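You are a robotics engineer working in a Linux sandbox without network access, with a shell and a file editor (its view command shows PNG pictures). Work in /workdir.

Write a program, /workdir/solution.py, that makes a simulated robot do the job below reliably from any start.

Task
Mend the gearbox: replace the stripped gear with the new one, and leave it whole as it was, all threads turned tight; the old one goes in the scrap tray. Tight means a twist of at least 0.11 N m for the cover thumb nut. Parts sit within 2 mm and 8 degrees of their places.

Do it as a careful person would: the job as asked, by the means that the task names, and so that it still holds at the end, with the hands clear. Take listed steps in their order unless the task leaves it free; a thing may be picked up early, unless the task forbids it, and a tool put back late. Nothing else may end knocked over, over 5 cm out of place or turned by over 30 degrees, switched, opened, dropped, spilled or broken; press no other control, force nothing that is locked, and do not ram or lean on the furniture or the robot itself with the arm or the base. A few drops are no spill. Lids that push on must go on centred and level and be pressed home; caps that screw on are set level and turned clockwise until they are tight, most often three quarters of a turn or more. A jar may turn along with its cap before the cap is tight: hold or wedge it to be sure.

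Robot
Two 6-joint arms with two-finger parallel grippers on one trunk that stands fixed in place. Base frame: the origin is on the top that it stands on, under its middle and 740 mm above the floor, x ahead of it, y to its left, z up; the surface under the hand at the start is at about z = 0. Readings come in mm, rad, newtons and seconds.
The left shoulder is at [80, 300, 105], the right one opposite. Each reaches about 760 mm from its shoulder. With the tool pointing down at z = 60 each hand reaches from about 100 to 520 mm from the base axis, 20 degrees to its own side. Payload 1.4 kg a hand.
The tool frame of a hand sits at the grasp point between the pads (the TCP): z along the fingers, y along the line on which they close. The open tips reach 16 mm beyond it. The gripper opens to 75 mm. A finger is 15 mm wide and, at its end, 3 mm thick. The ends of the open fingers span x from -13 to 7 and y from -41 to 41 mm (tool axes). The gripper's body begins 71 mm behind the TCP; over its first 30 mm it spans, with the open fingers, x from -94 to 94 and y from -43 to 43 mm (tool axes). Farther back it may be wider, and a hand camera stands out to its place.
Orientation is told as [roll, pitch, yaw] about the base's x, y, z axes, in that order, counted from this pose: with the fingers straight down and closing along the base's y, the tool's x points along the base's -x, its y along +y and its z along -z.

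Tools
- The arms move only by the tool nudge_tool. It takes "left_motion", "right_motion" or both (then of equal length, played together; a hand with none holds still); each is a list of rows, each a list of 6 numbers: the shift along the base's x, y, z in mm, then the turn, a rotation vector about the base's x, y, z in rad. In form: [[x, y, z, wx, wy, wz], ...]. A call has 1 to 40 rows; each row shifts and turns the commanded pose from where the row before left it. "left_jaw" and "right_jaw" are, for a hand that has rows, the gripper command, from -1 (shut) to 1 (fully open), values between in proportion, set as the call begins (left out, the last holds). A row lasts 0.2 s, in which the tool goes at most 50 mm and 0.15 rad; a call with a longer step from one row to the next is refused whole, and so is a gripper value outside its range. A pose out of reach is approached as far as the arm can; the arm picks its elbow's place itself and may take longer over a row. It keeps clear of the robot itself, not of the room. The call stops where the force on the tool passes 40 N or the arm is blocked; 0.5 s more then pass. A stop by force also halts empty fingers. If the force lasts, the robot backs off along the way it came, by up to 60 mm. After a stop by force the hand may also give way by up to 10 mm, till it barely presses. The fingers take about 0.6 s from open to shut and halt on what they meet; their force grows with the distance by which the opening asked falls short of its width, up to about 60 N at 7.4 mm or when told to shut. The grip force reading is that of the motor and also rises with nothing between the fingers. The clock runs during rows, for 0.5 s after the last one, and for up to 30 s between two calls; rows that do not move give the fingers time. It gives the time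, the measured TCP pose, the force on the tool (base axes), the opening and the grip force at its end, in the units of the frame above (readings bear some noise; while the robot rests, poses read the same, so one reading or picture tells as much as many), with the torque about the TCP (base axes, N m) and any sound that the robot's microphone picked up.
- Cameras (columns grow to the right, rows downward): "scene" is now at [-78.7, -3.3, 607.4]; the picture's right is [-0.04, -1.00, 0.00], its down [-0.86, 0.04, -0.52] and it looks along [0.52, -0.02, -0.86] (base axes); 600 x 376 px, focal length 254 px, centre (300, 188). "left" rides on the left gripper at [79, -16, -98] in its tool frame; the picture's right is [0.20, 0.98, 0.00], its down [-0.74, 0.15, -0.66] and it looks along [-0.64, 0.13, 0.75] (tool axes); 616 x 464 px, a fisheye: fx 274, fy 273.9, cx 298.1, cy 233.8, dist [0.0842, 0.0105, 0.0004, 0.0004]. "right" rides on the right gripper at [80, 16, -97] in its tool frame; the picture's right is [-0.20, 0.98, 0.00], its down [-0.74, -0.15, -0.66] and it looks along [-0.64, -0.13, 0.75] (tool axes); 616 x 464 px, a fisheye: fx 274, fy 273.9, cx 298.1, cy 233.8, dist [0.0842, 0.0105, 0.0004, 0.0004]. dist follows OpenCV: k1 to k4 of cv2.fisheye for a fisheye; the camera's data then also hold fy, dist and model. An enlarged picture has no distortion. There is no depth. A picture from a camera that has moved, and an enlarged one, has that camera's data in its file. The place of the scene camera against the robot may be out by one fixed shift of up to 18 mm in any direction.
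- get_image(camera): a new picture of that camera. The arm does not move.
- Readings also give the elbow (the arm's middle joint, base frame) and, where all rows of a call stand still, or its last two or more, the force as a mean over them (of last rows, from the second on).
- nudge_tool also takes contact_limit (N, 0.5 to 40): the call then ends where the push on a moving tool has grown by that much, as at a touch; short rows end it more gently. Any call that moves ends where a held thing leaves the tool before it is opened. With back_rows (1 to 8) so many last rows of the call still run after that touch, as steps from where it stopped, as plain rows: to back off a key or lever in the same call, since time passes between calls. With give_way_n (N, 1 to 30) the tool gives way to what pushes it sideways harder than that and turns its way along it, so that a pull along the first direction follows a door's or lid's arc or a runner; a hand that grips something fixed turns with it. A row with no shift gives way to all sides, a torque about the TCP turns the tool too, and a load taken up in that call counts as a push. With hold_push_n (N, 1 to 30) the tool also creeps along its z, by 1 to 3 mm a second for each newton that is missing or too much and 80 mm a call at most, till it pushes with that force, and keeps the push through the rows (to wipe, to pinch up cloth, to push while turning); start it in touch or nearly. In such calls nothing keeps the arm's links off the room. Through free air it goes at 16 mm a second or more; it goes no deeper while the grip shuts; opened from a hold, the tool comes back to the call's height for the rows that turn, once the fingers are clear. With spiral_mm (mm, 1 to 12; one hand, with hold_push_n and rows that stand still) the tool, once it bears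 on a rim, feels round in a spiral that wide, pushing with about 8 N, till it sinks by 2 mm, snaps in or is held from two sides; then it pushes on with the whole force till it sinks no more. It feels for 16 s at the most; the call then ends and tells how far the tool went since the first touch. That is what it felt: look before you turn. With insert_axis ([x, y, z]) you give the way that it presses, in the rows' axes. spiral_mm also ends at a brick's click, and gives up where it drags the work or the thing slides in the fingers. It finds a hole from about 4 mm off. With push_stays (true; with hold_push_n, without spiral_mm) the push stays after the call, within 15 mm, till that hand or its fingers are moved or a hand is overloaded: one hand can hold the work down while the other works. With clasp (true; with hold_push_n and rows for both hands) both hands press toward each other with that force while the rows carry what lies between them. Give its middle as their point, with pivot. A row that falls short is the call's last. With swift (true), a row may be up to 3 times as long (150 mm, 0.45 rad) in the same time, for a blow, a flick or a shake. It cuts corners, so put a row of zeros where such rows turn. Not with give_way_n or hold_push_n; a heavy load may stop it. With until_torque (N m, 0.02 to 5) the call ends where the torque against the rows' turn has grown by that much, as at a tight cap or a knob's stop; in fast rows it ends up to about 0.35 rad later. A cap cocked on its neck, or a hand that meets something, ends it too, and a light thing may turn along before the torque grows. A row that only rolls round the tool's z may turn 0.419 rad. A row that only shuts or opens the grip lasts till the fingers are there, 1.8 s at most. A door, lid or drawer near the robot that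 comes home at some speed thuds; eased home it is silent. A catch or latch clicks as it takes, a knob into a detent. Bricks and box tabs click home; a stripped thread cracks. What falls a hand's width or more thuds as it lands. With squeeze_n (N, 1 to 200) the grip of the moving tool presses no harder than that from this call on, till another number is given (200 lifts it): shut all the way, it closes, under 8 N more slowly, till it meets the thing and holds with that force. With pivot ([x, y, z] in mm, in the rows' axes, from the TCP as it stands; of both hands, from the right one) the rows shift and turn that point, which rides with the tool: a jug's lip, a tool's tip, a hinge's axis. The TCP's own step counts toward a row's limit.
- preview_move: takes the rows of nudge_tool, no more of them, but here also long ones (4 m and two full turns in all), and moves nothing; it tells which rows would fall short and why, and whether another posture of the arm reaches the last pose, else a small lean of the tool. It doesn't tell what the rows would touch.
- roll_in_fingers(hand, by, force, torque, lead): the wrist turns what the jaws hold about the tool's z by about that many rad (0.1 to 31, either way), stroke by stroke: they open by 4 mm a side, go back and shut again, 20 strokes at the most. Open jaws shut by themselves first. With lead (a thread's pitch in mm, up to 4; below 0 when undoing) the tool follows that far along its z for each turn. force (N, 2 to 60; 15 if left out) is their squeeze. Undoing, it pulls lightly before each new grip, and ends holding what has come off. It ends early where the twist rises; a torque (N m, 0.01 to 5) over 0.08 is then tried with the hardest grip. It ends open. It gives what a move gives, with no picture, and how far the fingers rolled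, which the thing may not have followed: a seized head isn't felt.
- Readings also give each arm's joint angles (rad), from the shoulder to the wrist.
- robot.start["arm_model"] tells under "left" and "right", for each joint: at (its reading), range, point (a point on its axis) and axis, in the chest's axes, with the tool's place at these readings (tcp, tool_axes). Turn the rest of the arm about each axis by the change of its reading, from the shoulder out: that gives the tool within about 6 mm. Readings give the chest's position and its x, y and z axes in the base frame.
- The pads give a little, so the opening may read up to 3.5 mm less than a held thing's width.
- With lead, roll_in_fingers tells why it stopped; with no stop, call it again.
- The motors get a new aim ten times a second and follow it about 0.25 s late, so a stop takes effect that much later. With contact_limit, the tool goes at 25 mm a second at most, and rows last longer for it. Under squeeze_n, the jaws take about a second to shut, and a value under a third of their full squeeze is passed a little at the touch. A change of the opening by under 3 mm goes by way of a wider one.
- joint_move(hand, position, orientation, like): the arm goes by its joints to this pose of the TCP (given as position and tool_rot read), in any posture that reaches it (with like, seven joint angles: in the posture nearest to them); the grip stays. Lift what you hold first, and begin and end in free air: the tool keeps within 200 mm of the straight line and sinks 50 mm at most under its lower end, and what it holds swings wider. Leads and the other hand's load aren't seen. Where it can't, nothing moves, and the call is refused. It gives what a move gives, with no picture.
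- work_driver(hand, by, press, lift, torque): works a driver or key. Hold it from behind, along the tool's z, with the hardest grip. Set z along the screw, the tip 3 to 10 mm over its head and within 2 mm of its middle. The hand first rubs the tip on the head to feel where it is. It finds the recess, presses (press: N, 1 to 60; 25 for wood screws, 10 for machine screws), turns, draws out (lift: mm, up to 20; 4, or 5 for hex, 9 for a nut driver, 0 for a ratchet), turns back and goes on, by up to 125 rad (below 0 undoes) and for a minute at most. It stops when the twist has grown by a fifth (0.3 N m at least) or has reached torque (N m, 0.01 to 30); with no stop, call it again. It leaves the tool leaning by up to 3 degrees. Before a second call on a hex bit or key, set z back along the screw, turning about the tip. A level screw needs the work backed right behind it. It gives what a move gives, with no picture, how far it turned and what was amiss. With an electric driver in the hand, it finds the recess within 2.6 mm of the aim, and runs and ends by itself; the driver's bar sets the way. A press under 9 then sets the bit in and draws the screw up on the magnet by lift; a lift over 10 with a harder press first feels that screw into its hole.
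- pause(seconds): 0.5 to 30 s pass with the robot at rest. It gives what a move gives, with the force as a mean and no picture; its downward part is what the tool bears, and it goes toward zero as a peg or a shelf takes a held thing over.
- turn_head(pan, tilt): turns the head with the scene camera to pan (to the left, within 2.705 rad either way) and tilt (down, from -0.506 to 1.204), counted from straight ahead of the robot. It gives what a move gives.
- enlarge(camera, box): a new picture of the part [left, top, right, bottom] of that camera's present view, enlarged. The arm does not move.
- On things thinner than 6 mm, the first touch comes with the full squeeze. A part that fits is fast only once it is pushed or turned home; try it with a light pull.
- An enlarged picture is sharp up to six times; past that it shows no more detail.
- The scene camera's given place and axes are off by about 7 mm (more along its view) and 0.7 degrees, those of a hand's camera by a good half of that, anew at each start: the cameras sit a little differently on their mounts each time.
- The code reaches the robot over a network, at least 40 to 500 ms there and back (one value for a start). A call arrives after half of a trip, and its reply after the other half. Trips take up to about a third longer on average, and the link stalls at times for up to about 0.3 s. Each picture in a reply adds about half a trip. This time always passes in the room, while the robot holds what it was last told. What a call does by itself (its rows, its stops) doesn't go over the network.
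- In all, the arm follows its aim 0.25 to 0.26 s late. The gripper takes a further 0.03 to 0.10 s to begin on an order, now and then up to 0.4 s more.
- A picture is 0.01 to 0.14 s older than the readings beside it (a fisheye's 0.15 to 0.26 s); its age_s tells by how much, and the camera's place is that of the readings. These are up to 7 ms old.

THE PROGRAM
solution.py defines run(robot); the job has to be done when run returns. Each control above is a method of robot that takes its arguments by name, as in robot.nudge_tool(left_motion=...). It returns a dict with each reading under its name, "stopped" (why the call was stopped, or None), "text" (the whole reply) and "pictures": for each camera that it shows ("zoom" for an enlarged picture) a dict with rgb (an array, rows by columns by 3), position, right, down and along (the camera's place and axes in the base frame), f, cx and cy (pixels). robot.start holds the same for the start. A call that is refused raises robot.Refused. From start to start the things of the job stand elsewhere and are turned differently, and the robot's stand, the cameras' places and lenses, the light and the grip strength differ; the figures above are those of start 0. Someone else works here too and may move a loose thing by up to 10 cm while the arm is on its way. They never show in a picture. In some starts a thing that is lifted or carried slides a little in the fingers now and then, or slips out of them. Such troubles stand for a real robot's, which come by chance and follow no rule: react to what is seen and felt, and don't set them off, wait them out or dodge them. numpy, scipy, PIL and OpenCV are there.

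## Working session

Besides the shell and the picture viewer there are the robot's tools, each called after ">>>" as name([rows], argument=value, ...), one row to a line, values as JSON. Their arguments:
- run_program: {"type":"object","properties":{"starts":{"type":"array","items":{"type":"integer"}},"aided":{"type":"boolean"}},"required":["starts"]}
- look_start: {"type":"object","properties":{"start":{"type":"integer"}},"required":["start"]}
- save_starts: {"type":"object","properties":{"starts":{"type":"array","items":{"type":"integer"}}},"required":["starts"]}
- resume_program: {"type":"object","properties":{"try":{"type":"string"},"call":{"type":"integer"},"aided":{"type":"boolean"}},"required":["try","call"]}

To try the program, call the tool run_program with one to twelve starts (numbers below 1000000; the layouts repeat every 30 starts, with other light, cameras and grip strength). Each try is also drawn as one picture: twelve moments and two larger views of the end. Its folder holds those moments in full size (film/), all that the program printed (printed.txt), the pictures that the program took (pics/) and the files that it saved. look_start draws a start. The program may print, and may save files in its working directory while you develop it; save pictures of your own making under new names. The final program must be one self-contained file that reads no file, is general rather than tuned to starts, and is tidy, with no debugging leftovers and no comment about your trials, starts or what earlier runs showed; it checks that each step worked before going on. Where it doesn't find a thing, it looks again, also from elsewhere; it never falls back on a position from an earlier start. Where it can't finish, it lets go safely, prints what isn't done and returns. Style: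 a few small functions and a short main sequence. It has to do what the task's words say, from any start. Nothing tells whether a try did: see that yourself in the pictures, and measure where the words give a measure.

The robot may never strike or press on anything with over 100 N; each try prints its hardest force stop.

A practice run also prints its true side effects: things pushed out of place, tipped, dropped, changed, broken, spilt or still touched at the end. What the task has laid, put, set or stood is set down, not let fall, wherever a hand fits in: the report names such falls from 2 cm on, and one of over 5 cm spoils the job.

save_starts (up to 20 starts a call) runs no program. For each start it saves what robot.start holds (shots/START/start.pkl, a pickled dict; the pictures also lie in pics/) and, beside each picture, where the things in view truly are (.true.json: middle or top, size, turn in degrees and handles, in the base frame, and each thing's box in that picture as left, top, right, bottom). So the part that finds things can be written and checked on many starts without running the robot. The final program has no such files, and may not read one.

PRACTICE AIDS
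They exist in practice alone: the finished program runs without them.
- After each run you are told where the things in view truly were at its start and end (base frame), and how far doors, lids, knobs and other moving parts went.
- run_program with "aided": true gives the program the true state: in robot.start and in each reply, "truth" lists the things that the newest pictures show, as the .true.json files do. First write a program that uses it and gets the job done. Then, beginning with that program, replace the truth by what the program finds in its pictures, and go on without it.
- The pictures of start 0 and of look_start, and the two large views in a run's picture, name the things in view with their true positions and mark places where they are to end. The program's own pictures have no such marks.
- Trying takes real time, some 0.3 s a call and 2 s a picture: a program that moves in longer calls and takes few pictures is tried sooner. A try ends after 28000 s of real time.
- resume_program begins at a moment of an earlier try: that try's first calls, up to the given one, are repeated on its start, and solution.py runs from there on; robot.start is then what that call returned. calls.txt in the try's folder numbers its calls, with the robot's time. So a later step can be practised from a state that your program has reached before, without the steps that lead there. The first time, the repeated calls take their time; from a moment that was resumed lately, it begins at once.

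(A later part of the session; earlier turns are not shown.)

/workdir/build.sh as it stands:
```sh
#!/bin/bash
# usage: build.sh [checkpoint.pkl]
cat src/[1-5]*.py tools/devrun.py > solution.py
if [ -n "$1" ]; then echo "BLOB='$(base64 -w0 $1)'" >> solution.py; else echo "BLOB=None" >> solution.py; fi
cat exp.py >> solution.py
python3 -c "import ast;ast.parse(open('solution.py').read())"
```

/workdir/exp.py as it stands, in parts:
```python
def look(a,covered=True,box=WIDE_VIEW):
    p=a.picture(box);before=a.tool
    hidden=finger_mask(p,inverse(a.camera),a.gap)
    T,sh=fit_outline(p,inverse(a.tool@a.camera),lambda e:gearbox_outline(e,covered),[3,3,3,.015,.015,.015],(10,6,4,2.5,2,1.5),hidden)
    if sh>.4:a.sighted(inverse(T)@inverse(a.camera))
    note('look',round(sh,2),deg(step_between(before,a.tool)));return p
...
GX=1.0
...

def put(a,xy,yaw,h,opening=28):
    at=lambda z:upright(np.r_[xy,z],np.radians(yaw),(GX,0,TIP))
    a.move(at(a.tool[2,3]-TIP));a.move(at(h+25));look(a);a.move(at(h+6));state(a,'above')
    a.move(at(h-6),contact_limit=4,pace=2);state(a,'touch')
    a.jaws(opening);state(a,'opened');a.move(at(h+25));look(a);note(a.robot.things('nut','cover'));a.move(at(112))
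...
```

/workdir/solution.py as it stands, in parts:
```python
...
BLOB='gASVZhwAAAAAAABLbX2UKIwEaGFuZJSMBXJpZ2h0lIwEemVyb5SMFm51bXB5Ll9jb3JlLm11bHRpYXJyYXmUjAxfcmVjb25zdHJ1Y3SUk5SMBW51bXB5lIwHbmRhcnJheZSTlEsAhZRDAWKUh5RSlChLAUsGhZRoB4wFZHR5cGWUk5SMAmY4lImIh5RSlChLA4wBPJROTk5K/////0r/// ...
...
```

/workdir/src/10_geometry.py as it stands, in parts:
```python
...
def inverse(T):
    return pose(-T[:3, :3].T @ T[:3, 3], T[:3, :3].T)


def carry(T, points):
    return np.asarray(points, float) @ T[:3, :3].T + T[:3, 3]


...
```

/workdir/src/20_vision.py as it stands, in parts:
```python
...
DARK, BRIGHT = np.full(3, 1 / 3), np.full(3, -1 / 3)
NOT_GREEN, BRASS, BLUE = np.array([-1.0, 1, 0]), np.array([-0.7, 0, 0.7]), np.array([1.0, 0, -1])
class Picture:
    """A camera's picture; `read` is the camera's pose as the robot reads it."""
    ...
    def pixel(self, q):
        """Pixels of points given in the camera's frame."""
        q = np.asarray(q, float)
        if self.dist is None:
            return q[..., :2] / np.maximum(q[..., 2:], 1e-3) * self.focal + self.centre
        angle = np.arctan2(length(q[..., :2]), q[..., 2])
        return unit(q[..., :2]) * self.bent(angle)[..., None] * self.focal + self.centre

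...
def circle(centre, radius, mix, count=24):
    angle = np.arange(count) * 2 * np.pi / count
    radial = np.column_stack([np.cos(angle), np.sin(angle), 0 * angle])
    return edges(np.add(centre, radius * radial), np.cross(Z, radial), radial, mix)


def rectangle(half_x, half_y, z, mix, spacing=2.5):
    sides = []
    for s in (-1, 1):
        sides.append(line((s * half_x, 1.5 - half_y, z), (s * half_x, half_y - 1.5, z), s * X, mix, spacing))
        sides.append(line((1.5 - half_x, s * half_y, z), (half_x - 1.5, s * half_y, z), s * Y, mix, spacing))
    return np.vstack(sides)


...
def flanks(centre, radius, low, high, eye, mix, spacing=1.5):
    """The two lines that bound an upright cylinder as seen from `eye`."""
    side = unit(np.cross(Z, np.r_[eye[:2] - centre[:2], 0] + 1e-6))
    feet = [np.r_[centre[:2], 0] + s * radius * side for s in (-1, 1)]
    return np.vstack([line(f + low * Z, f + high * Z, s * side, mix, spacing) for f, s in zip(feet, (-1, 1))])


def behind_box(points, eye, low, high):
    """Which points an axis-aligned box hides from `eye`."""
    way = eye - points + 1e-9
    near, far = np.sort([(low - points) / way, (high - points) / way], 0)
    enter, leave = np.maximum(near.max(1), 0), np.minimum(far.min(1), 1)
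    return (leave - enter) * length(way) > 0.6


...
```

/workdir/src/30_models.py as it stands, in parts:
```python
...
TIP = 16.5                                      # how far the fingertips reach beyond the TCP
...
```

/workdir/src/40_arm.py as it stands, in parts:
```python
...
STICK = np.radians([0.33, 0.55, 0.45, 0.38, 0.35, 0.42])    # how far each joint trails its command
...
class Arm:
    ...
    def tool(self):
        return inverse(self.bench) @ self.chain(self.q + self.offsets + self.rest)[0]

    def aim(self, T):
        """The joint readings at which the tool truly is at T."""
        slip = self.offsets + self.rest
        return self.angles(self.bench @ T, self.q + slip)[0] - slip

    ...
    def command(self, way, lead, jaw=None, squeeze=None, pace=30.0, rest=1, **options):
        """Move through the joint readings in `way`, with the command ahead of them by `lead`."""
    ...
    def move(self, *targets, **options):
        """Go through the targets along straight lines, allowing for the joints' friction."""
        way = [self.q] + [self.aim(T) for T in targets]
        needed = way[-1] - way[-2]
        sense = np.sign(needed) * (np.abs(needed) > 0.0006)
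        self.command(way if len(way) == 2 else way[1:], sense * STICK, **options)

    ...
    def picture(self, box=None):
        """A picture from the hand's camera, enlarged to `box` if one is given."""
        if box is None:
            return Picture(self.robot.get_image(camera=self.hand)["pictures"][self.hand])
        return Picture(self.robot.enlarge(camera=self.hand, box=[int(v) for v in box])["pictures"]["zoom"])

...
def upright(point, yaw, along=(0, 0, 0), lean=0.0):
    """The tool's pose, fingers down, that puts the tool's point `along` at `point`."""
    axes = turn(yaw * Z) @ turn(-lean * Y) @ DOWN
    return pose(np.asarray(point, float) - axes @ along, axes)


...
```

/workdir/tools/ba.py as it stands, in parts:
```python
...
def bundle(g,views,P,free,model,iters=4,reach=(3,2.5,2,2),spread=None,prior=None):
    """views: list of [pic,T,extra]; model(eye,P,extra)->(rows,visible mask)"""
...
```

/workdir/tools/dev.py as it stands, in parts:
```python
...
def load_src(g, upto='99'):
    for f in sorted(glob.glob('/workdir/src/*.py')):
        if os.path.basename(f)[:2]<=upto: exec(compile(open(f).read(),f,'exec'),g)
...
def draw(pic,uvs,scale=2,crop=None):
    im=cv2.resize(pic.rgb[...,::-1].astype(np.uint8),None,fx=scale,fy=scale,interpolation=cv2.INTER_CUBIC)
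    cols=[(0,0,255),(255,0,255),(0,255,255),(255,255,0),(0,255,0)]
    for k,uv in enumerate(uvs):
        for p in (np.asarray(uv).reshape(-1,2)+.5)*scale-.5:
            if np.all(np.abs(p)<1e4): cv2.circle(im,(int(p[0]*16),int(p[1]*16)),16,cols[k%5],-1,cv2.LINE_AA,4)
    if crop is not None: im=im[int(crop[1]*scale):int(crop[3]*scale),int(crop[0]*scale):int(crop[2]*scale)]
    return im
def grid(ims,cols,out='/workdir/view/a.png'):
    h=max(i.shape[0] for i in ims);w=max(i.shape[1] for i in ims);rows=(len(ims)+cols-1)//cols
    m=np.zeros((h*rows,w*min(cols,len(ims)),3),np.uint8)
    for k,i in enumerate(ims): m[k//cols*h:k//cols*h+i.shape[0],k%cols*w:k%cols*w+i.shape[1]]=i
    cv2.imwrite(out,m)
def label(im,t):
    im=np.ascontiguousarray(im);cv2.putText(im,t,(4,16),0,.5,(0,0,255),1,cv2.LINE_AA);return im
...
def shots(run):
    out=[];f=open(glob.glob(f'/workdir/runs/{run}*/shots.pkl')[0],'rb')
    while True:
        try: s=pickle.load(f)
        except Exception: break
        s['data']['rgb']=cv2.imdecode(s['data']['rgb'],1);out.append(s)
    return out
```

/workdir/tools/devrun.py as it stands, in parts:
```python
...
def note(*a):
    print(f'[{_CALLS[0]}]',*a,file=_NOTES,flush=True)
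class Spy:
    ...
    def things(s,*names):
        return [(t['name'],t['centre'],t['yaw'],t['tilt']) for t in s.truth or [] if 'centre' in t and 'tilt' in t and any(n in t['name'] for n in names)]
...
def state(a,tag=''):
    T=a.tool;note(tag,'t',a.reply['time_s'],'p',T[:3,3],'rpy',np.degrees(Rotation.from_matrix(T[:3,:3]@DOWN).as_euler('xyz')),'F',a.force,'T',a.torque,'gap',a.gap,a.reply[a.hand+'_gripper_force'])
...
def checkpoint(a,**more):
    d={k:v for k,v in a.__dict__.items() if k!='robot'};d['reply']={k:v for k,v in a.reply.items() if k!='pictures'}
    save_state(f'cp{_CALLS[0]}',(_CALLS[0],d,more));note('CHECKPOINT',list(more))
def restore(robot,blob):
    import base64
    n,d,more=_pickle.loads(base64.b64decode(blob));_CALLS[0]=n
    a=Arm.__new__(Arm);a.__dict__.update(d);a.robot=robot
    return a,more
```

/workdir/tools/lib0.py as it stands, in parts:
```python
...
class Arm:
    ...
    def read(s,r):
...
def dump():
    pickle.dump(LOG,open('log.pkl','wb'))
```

View /workdir/view/a.png

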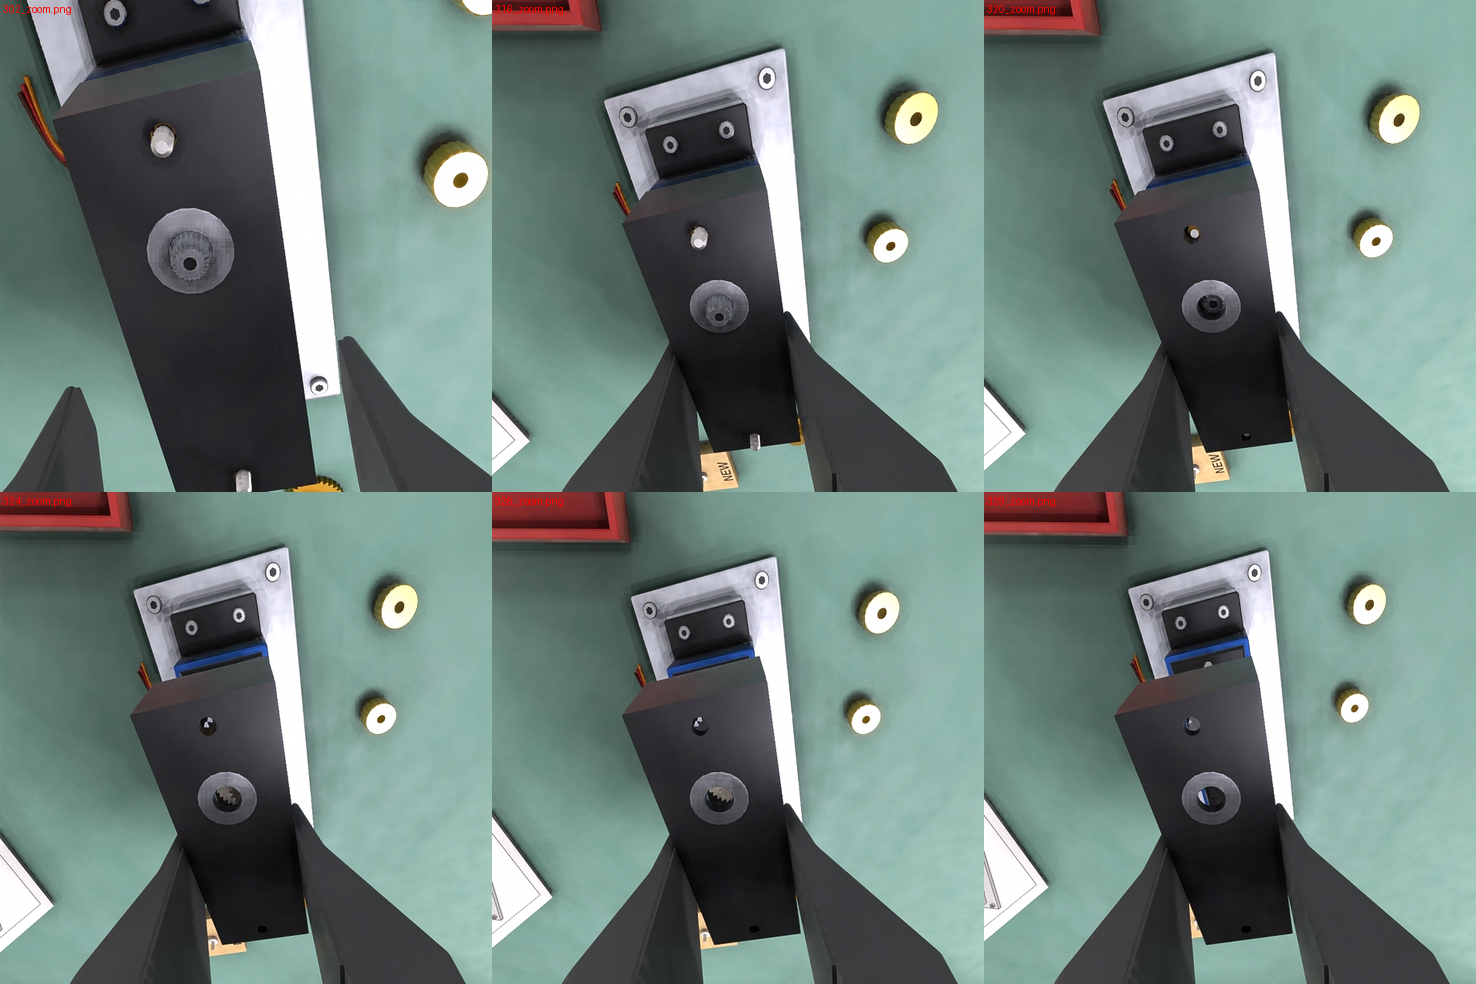

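View /workdir/runs/012_start0/film.png

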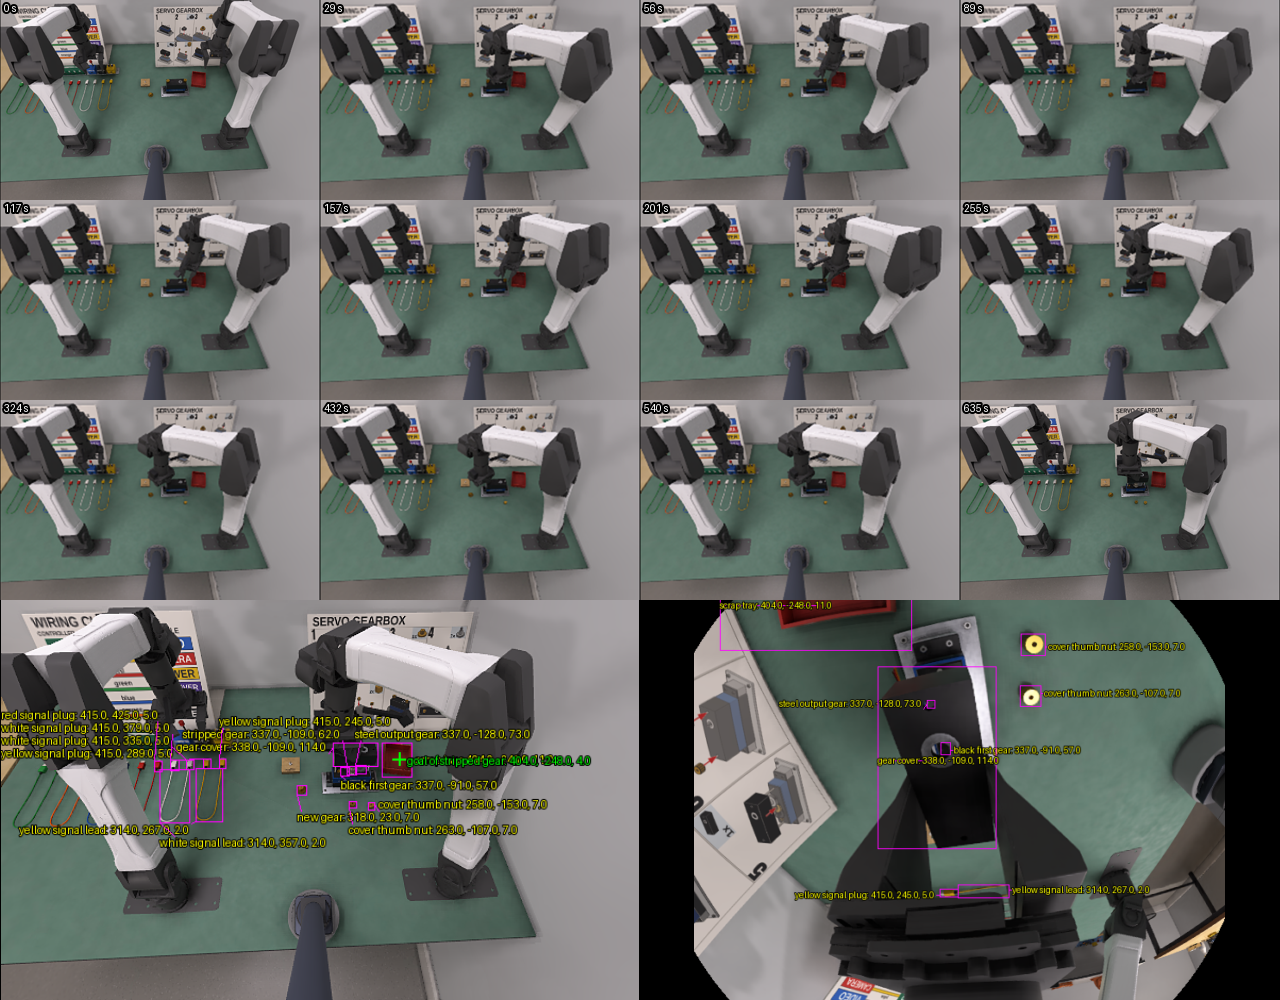

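```bash
cd /workdir; python3 - <<'EOF'
s=open('exp.py').read()
s=s[:s.index('def put(')]+'''
def put(a,xy,yaw,h,opening=28,up=112,cov=False):
    at=lambda z:upright(np.r_[xy,z],np.radians(yaw),(GX,0,TIP))
    a.move(at(a.tool[2,3]-TIP));a.move(at(h+25));look(a,cov);a.move(at(h+6));state(a,'above')
    for k in range(5):
        a.command([a.aim(at(h+3-3*k))],a.lead if k==0 else lead0,pace=2)
        if k==0: lead0=np.sign(a.lead)*STICK
        state(a,'down')
    a.move(a.tool,jaw=opening,rest=4);state(a,'opened');a.move(at(h+25));look(a,cov);note(a.robot.things('nut','gear'));a.move(at(up))
def zoom_at(a,point,half):
    p=Picture(a.robot.get_image(camera='right')['pictures']['right']) if not hasattr(zoom_at,'p') else zoom_at.p
    zoom_at.p=p
    u=p.pixel(carry(inverse(a.tool@a.camera),point));return a.picture([u[0]-half,u[1]-half,u[0]+half,u[1]+half])
def run(robot):
    robot=Spy(robot);a,m=restore(robot,BLOB)
    put(a,(-130,-10),90,17,56)
    for xyz,yaw in (((0,0,105),90),((0,-40,100),90),((0,40,100),90),((0,0,100),0),((-20,0,100),20),((0,0,100),-50),((0,0,100),140)):
        a.move(upright(xyz,np.radians(yaw),(GX,0,TIP)),jaw=75);look(a,False);zoom_at(a,(0,0,60),70)
    note([t for t in robot.truth if 'gear' in t['name']])
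    checkpoint(a)
'''
open('exp.py','w').write(s)
EOF
./build.sh runs/012_start0/cp283.pkl
```

```text
(no output)
```

>>> resume_program(try="012_start0", call=283, aided=true)

```text
start 0: the program ran to its end; ended at 683 s after 35 calls; force stops 0; side effects: none; picture: runs/013_start0/film.png
truly, at the start (base frame, mm): new gear middle [318.0, 23.0, 7.0], turned -5.0 degrees; steel output gear middle [337.0, -128.0, 73.0], turned -90.0 degrees; gear cover middle [337.0, -108.0, 64.0], turned -90.0 degrees; cover thumb nut middle [337.0, -66.0, 87.0], turned -90.0 degrees; cover thumb nut middle [337.0, -150.0, 87.0], turned -90.0 degrees; scrap tray top [404.0, -248.0, 4.0], turned -12.0 degrees; yellow signal plug middle [415.0, 289.0, 5.0], turned -90.0 degrees; white signal plug middle [415.0, 335.0, 5.0], turned -90.0 degrees; yellow signal plug middle [415.0, 245.0, 5.0], turned -90.0 degrees; scrap tray middle [404.0, -248.0, 11.0], turned -12.0 degrees; white signal plug middle [415.0, 379.0, 5.0], turned -90.0 degrees; yellow signal lead middle [314.0, 267.0, 2.0]; white signal lead middle [314.0, 357.0, 2.0]; red signal plug middle [415.0, 425.0, 5.0], turned -90.0 degrees; servo leaflet middle [610.0, -220.0, 133.0], turned -91.0 degrees; spare gear block middle [397.0, 52.0, 12.0], turned -90.0 degrees
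truly, at the end (base frame, mm): black first gear middle [337.0, -91.0, 57.0], turned -90.0 degrees; new gear middle [318.0, 23.0, 7.0], turned -5.0 degrees; steel output gear middle [337.0, -128.0, 73.0], turned -90.0 degrees; gear cover middle [206.0, -119.0, 17.0], turned -90.0 degrees; cover thumb nut middle [258.0, -153.0, 7.0], turned -113.0 degrees; stripped gear middle [337.0, -109.0, 62.0], turned -90.0 degrees; scrap tray top [404.0, -248.0, 4.0], turned -12.0 degrees; yellow signal plug middle [415.0, 289.0, 5.0], turned -90.0 degrees; white signal plug middle [415.0, 335.0, 5.0], turned -90.0 degrees; yellow signal plug middle [415.0, 245.0, 5.0], turned -90.0 degrees; white signal plug middle [415.0, 379.0, 5.0], turned -90.0 degrees; yellow signal lead middle [314.0, 267.0, 2.0]; white signal lead middle [314.0, 357.0, 2.0]; red signal plug middle [415.0, 425.0, 5.0], turned -90.0 degrees; scrap tray middle [404.0, -248.0, 11.0], turned -12.0 degrees; spare gear block middle [397.0, 52.0, 12.0], turned -90.0 degrees
```

```bash
cd /workdir; cut -c1-200 runs/013_start0/notes.txt | head -22; tail -2 runs/013_start0/notes.txt | cut -c1-1800; cat > tools/m.py <<'EOF'
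import sys;sys.path.insert(0,'/workdir/tools')
from dev import *
S=shots(sys.argv[1]);idx=[int(i) for i in sys.argv[4:]] or range(len(S));sc=float(sys.argv[3])
print(len(S),[s['call'] for s in S])
grid([label(cv2.resize(S[i]['data']['rgb'][...,::-1],None,fx=sc,fy=sc,interpolation=cv2.INTER_AREA if sc<1 else cv2.INTER_CUBIC),f"{i}:{S[i]['call']}") for i in idx],int(sys.argv[2]))
EOF
python3 tools/m.py 013 3 0.85 3 5 7 9 13 15
```

```text
[286] look 0.62 [ 0.49 -0.4   1.16  0.04  0.4  -0.05]
[287] above t 638.8 p [-128.01  -10.28   38.98] rpy [ 0.    0.25 90.12] F [0.3 0.1 1. ] T [-0.04  0.06  0.02] gap 37.5 28.3
[288] down t 640.2 p [-130.27   -8.22   35.83] rpy [ 0.01  0.15 90.  ] F [-0.5 -2.4  2.7] T [-0.05  0.07  0.06] gap 37.5 29.1
[289] down t 641.9 p [-129.83   -9.25   32.94] rpy [ 0.    0.26 89.89] F [0.7 1.1 2.1] T [0.07 0.08 0.  ] gap 37.5 28.4
[290] down t 643.3 p [-129.92   -8.95   32.83] rpy [-0.11  0.15 89.89] F [0.1 1.2 5.3] T [0.15 0.05 0.01] gap 37.5 28.2
[291] down t 644.8 p [-129.62   -9.15   32.64] rpy [-0.11  0.14 89.77] F [0.6 2.  7.7] T [0.24 0.11 0.07] gap 37.5 28.3
[292] down t 646.2 p [-129.61   -8.96   32.23] rpy [-0.11  0.14 89.77] F [ 1.8  1.8 13. ] T [0.25 0.2  0.01] gap 37.5 28.5
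[293] opened t 648.2 p [-129.52   -9.95   32.65] rpy [ 0.    0.26 89.77] F [-1.05 -0.05  0.25] T [-0.03  0.01 -0.01] gap 55.5 0.1
[295] look 0.81 [ 0.24 -0.14 -0.16  0.1  -0.08 -0.04]
[295] [('black first gear', [337.0, -91.0, 57.0], -90.0, 0), ('new gear', [318.0, 23.0, 7.0], -5.0, 0), ('gear cover', [206.0, -119.0, 17.0], -90.0, 0), ('cover thumb nut', [357.0, 107.0, 7.0], -145.0
[298] look 0.67 [-1.44  1.59 -1.09 -0.23 -0.37  0.08]
[302] look 0.84 [-0.17 -0.62  0.72 -0.25  0.08 -0.01]
[305] look 0.65 [ 2.03  0.94 -1.23 -0.54 -0.13 -0.13]
[308] look 0.78 [-1.33 -0.53  0.49  0.97  0.45  0.29]
[311] look 0.8 [ 0.83 -1.13  0.15  0.11  0.17 -0.43]
[314] look 0.79 [-0.15  0.6  -0.14  0.1   0.03  0.33]
[316]    !! None {'right hand out of reach, approached as far as the arm can': 'row 7 (row 7: joint 6 at its end (1 is at the shoulder); short by 2.0 mm and 0.105 rad)'}
[317] look 0.79 [ 0.37 -1.2  -0.15 -0.29 -0.49 -0.26]
[318] [{'name': 'black first gear', 'centre': [337.0, -91.0, 57.0], 'size': [24.0, 24.0, 12.0], 'yaw': -90.0, 'tilt': 0, 'foot_top_z': [51.0, 63.0]}, {'name': 'new gear', 'centre': [318.0, 23.0, 7.0],
[318] CHECKPOINT []
[318] [{'name': 'black first gear', 'centre': [337.0, -91.0, 57.0], 'size': [24.0, 24.0, 12.0], 'yaw': -90.0, 'tilt': 0, 'foot_top_z': [51.0, 63.0]}, {'name': 'new gear', 'centre': [318.0, 23.0, 7.0], 'size': [25.0, 25.0, 14.0], 'yaw': -5.0, 'tilt': 0, 'foot_top_z': [0.0, 14.0]}, {'name': 'steel output gear', 'centre': [337.0, -128.0, 73.0], 'size': [25.0, 25.0, 27.0], 'yaw': -90.0, 'tilt': 0, 'foot_top_z': [59.0, 86.0]}, {'name': 'gear cover', 'centre': [206.0, -119.0, 17.0], 'size': [98.0, 38.0, 34.0], 'yaw': -90.0, 'tilt': 0, 'foot_top_z': [0.0, 34.0]}, {'name': 'stripped gear', 'centre': [337.0, -109.0, 62.0], 'size': [25.0, 25.0, 14.0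], 'yaw': -90.0, 'tilt': 0, 'foot_top_z': [55.0, 69.0]}]
[318] CHECKPOINT []
16 [286, 295, 298, 300, 302, 303, 305, 306, 308, 309, 311, 312, 314, 315, 317, 318]
```

View /workdir/view/a.png

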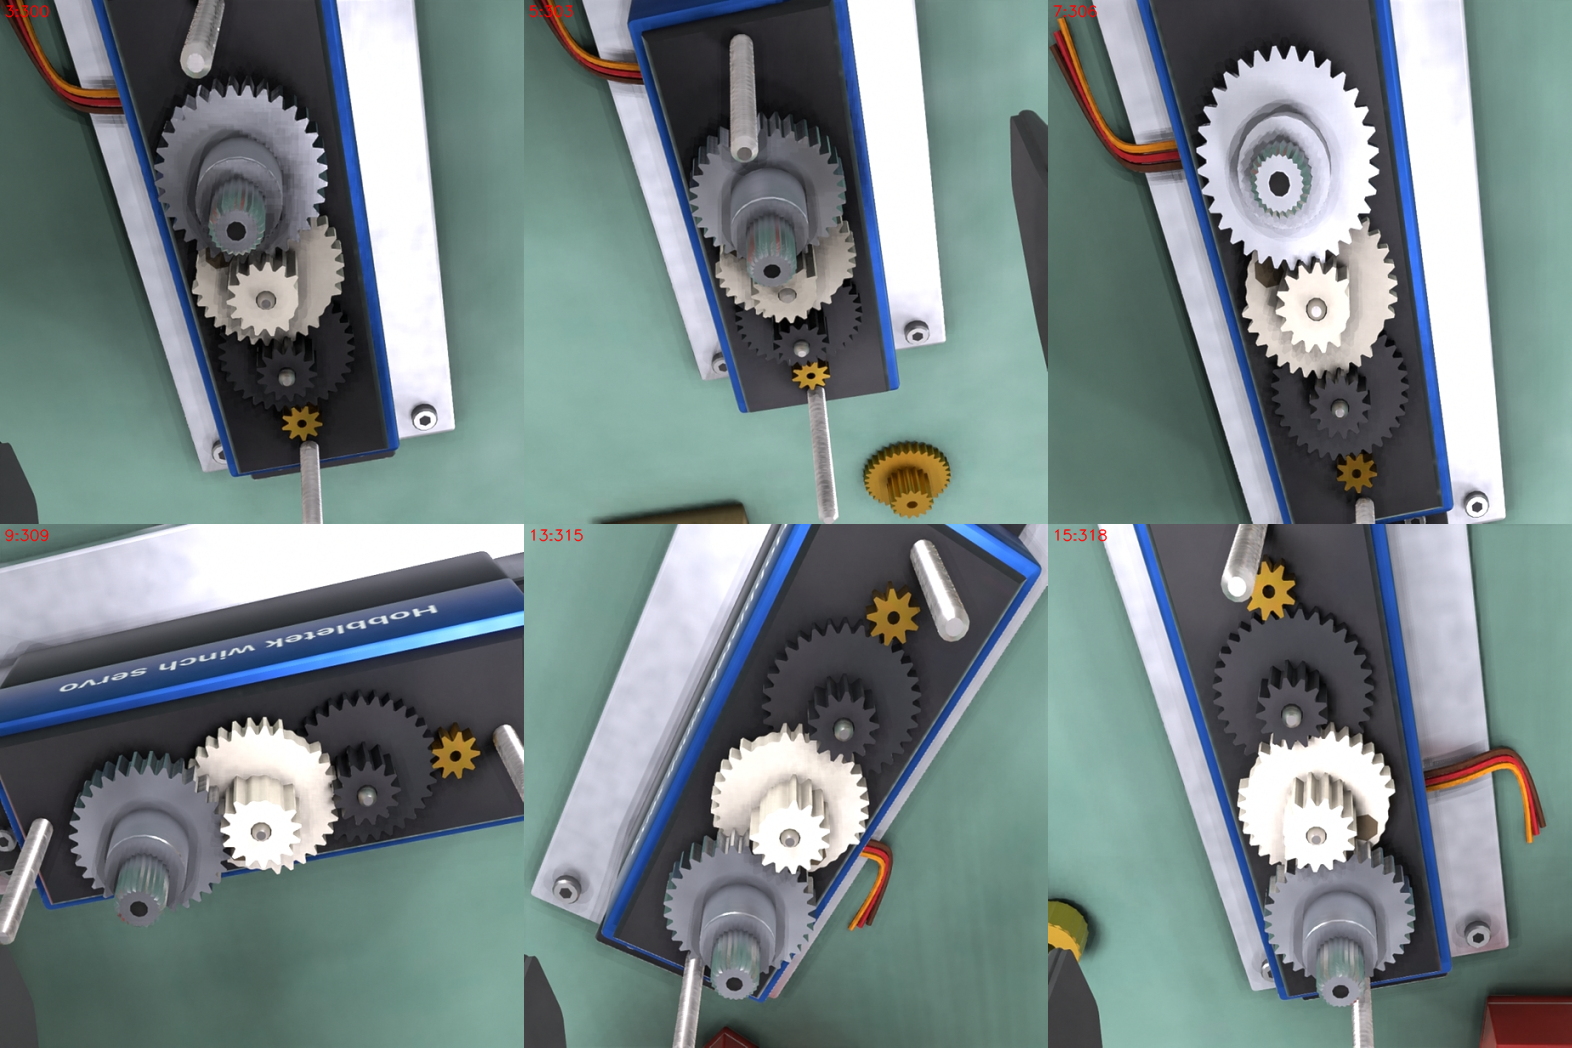

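```bash
cd /workdir; grep "^\[295\]" runs/013_start0/notes.txt; python3 - <<'EOF'
import sys;sys.path.insert(0,'/workdir/tools')
from dev import *
for s in shots('013'): print(s['call'],[(t['centre'],t['yaw'],t['tilt']) for t in s['truth'] if 'nut' in t['name']])
EOF
python3 tools/m.py 013 3 0.6 0 1 2 8 10 12
```

```text
[295] look 0.81 [ 0.24 -0.14 -0.16  0.1  -0.08 -0.04]
[295] [('black first gear', [337.0, -91.0, 57.0], -90.0, 0), ('new gear', [318.0, 23.0, 7.0], -5.0, 0), ('gear cover', [206.0, -119.0, 17.0], -90.0, 0), ('cover thumb nut', [357.0, 107.0, 7.0], -145.0, 90), ('cover thumb nut', [258.0, -153.0, 7.0], -113.0, 0), ('spare gear block', [397.0, 52.0, 12.0], -90.0, 0)]
286 [([357.0, 107.0, 7.0], -145.0, 90), ([258.0, -153.0, 7.0], -113.0, 0)]
295 [([357.0, 107.0, 7.0], -145.0, 90), ([258.0, -153.0, 7.0], -113.0, 0)]
298 [([357.0, 107.0, 7.0], -145.0, 90), ([258.0, -153.0, 7.0], -113.0, 0)]
300 [([357.0, 107.0, 7.0], -145.0, 90), ([258.0, -153.0, 7.0], -113.0, 0)]
302 [([357.0, 107.0, 7.0], -145.0, 90), ([258.0, -153.0, 7.0], -113.0, 0)]
303 [([357.0, 107.0, 7.0], -145.0, 90), ([258.0, -153.0, 7.0], -113.0, 0)]
305 [([357.0, 107.0, 7.0], -145.0, 90), ([258.0, -153.0, 7.0], -113.0, 0)]
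306 [([357.0, 107.0, 7.0], -145.0, 90), ([258.0, -153.0, 7.0], -113.0, 0)]
308 [([357.0, 107.0, 7.0], -145.0, 90), ([258.0, -153.0, 7.0], -113.0, 0)]
309 [([357.0, 107.0, 7.0], -145.0, 90), ([258.0, -153.0, 7.0], -113.0, 0)]
311 [([357.0, 107.0, 7.0], -145.0, 90), ([258.0, -153.0, 7.0], -113.0, 0)]
312 [([357.0, 107.0, 7.0], -145.0, 90), ([258.0, -153.0, 7.0], -113.0, 0)]
314 [([357.0, 107.0, 7.0], -145.0, 90), ([258.0, -153.0, 7.0], -113.0, 0)]
315 [([357.0, 107.0, 7.0], -145.0, 90), ([258.0, -153.0, 7.0], -113.0, 0)]
317 [([357.0, 107.0, 7.0], -145.0, 90), ([258.0, -153.0, 7.0], -113.0, 0)]
318 [([357.0, 107.0, 7.0], -145.0, 90), ([258.0, -153.0, 7.0], -113.0, 0)]
16 [286, 295, 298, 300, 302, 303, 305, 306, 308, 309, 311, 312, 314, 315, 317, 318]
```

View /workdir/view/a.png

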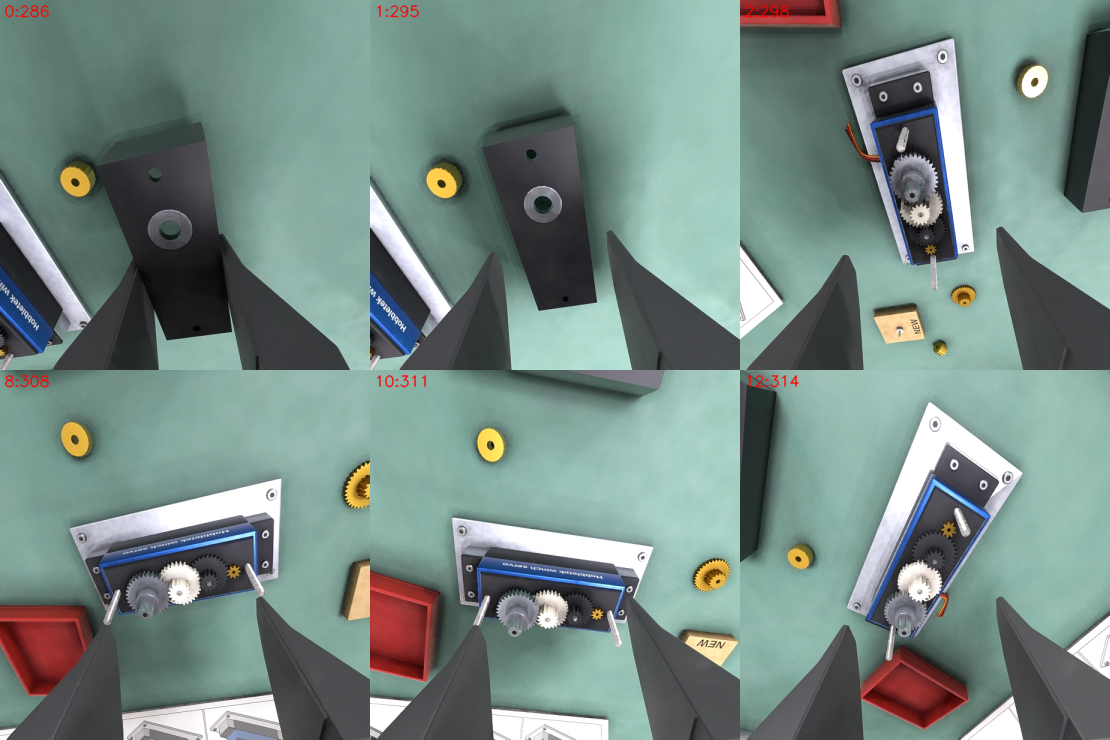

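```bash
cd /workdir; ls runs/013_start0/film runs/012_start0/film; cat runs/013_start0/printed.txt | head; sed -n '230,245p;282,287p' runs/013_start0/calls.txt | tr '\n' ';'; echo;  sed -n '230,245p;282,287p' runs/012_start0/calls.txt | tr '\n' ';'; ls runs/013_start0/pics | head -30 | tr '\n' ' '
```

```text
runs/012_start0/film:
00_0s.png
01_29s.png
02_56s.png
03_89s.png
04_117s.png
05_157s.png
06_201s.png
07_255s.png
08_324s.png
09_432s.png
10_540s.png
11_635s.png

runs/013_start0/film:
00_262s.png
01_292s.png
02_310s.png
03_353s.png
04_396s.png
05_419s.png
06_467s.png
07_494s.png
08_554s.png
09_615s.png
10_648s.png
11_683s.png
230 550.3 s enlarge;231 553.8 s nudge_tool;232 559.7 s nudge_tool;233 561.1 s nudge_tool;234 562.6 s nudge_tool;235 564.8 s nudge_tool;236 566.7 s nudge_tool;237 566.9 s enlarge;238 569.2 s nudge_tool;239 570.7 s nudge_tool;240 572.7 s nudge_tool;241 574.2 s nudge_tool;242 574.6 s enlarge;243 577.2 s nudge_tool;244 579.1 s nudge_tool;245 580.3 s nudge_tool;282 631.5 s nudge_tool;283 631.7 s enlarge;284 634.2 s nudge_tool;285 636.1 s nudge_tool;286 636.4 s enlarge;287 638.8 s nudge_tool;
230 553.2 s enlarge;231 556.3 s nudge_tool;232 562.2 s nudge_tool;233 563.7 s nudge_tool;234 565.1 s nudge_tool;235 567.4 s nudge_tool;236 569.3 s nudge_tool;237 569.7 s enlarge;238 572.0 s nudge_tool;239 573.3 s nudge_tool;240 575.4 s nudge_tool;241 576.8 s nudge_tool;242 577.2 s enlarge;243 579.7 s nudge_tool;244 581.6 s nudge_tool;245 582.8 s nudge_tool;282 634.2 s nudge_tool;283 634.6 s enlarge;330_zoom.json 330_zoom.png 333_zoom.json 333_zoom.png 343_zoom.json 343_zoom.png 346_zoom.json 346_zoom.png 347_right.json 347_right.png 348_zoom.json 348_zoom.png 350_zoom.json 350_zoom.png 351_zoom.json 351_zoom.png 353_zoom.json 353_zoom.png 354_zoom.json 354_zoom.png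 356_zoom.json 356_zoom.png 357_zoom.json 357_zoom.png 359_zoom.json 359_zoom.png 360_zoom.json 360_zoom.png 362_zoom.json 362_zoom.png 
```

View /workdir/runs/013_start0/film.png

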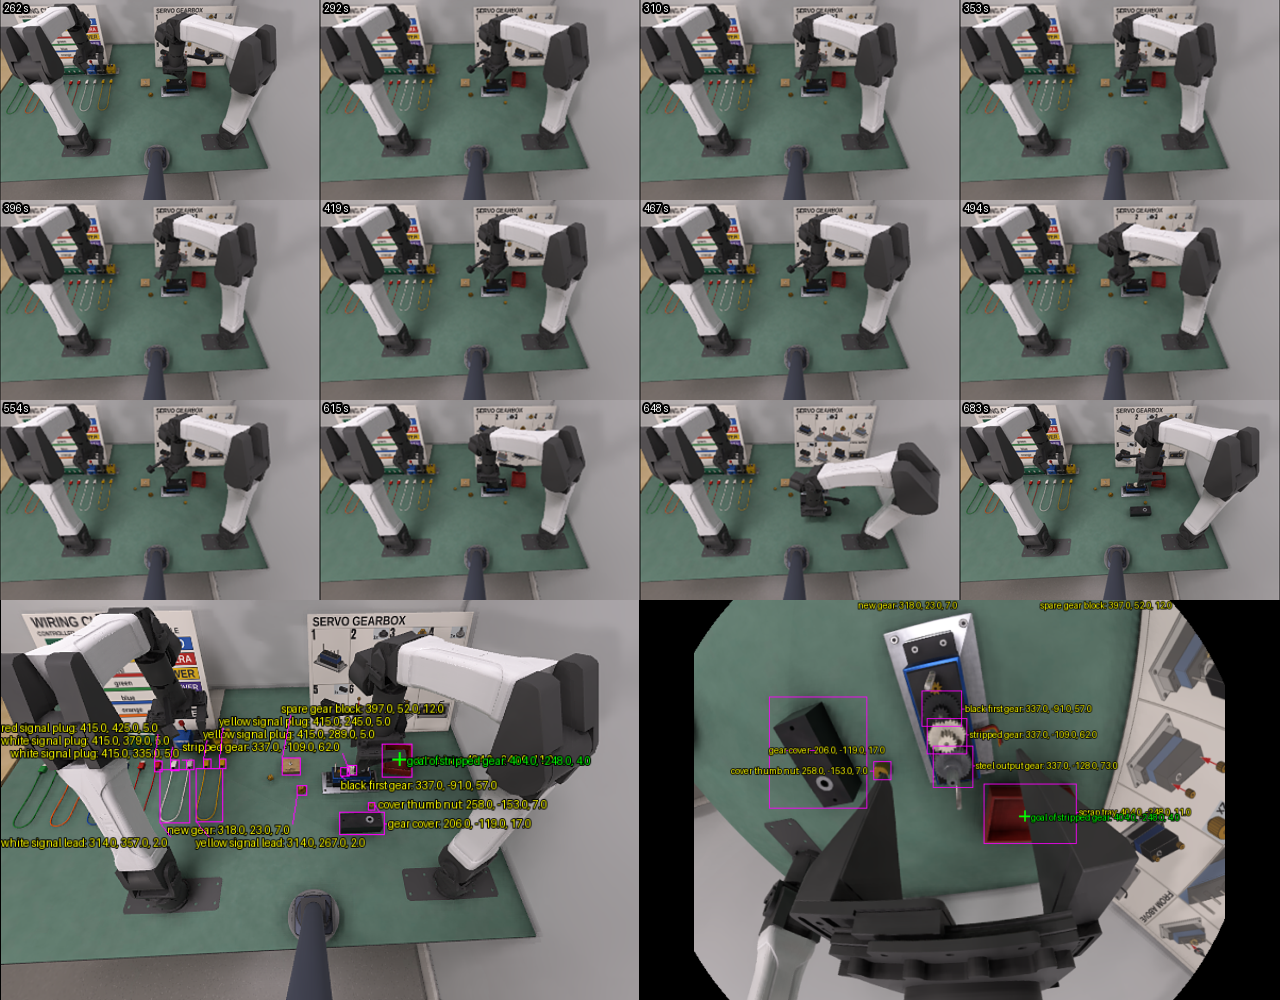

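```bash
cd /workdir; cat > tools/m4.py <<'EOF'
import sys;sys.path.insert(0,'/workdir/tools')
from dev import *
load_src(globals())
from ba import bundle
S=shots('013')
P=dict(deck=47,ix=17,iy=47,ox=19,oy=49,sr=2,st=85,sy=42,hubr=6,hubz=73,oy0=-20,holer=1.5,top=86.2,my=-1,pinr=1.5,mz=70,by=17,bz=64,band=38.5)
def model(eye,P,ex):
    parts=[rectangle(34.85,74.8,4.9,NOT_GREEN),rectangle(18.05,64.05,26.8,DARK),rectangle(P['ox'],P['oy'],P['band'],BLUE)]
    inner=rectangle(17,47,0,-BLUE);inner[:,0]*=P['ix']/17;inner[:,1]*=P['iy']/47;inner[:,2]=P['deck'];parts.append(inner)
    for sx in (-1,1):
        for sy in (-1,1):
            parts+=[circle((27*sx,68*sy,8),1.37,DARK,8),circle((10*sx,58*sy,30),1.03,DARK,8),circle((10*sx,58*sy,30),2.39,BRIGHT,8)]
    for s in (-1,1):
        parts+=[flanks(np.array([0,s*P['sy']]),P['sr'],50,82,eye,BRIGHT)]
    parts+=[circle((0,P['oy0'],P['top']),P['holer'],DARK,12)]
    rows=np.vstack(parts)
    blocks=[((-19,-49,5),(19,49,46)),((-17.5,-63.5,5),(17.5,63.5,26.5)),((-11,-30,50),(11,27,63))]
    hid=np.any([behind_box(rows[:,:3],eye,np.array(l),np.array(h)) for l,h in blocks],0)
    return rows,~hid
views=[[Picture(s['data']),inverse((S[i+1] if i%2==0 else s)['tool']@s['camera']),None] for i,s in enumerate(S) if i>=2]
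bundle(globals(),views,P,['deck','ix','iy','band','sr','sy','oy0','holer','top'],model,iters=6,reach=(6,4,3,2.5,2,2))
pickle.dump([v[1] for v in views],open('/tmp/v013.pkl','wb'))
ims=[]
for p,T,_ in views[1::2]:
    rows,m=model(inverse(T)[:3,3],P,None)
    ex=np.vstack([circle((0,-20,63),12.5,DARK,40),circle((0,-20,73),6,DARK),circle((0,-1,69),6,DARK),circle((0,-1,59),12.5,DARK,40),circle((0,17,63),6,DARK),circle((0,17,55),12,DARK,40),circle((0,42,85.5),1.2,DARK,8),circle((0,-42,85.5),1.2,DARK,8)])
    ims.append(draw(p,[p.pixel(carry(T,rows[m,:3])),p.pixel(carry(T,ex[:,:3]))],1.2))
grid([ims[i] for i in (0,2,3,6)],2)
EOF
python3 tools/m4.py
```

```text
it 0 median |off| 0.538 n 4361 4933
it 1 median |off| 0.207 n 4341 4930
it 2 median |off| 0.194 n 4287 4937
it 3 median |off| 0.186 n 4249 4938
it 4 median |off| 0.181 n 4183 4938
it 5 median |off| 0.178 n 4176 4937
deck=48.03±0.04, ix=16.75±0.01, iy=46.80±0.02, band=38.13±0.05, sr=2.00±0.00, sy=42.00±0.01, oy0=-20.09±0.02, holer=1.33±0.01, top=86.38±0.05
```

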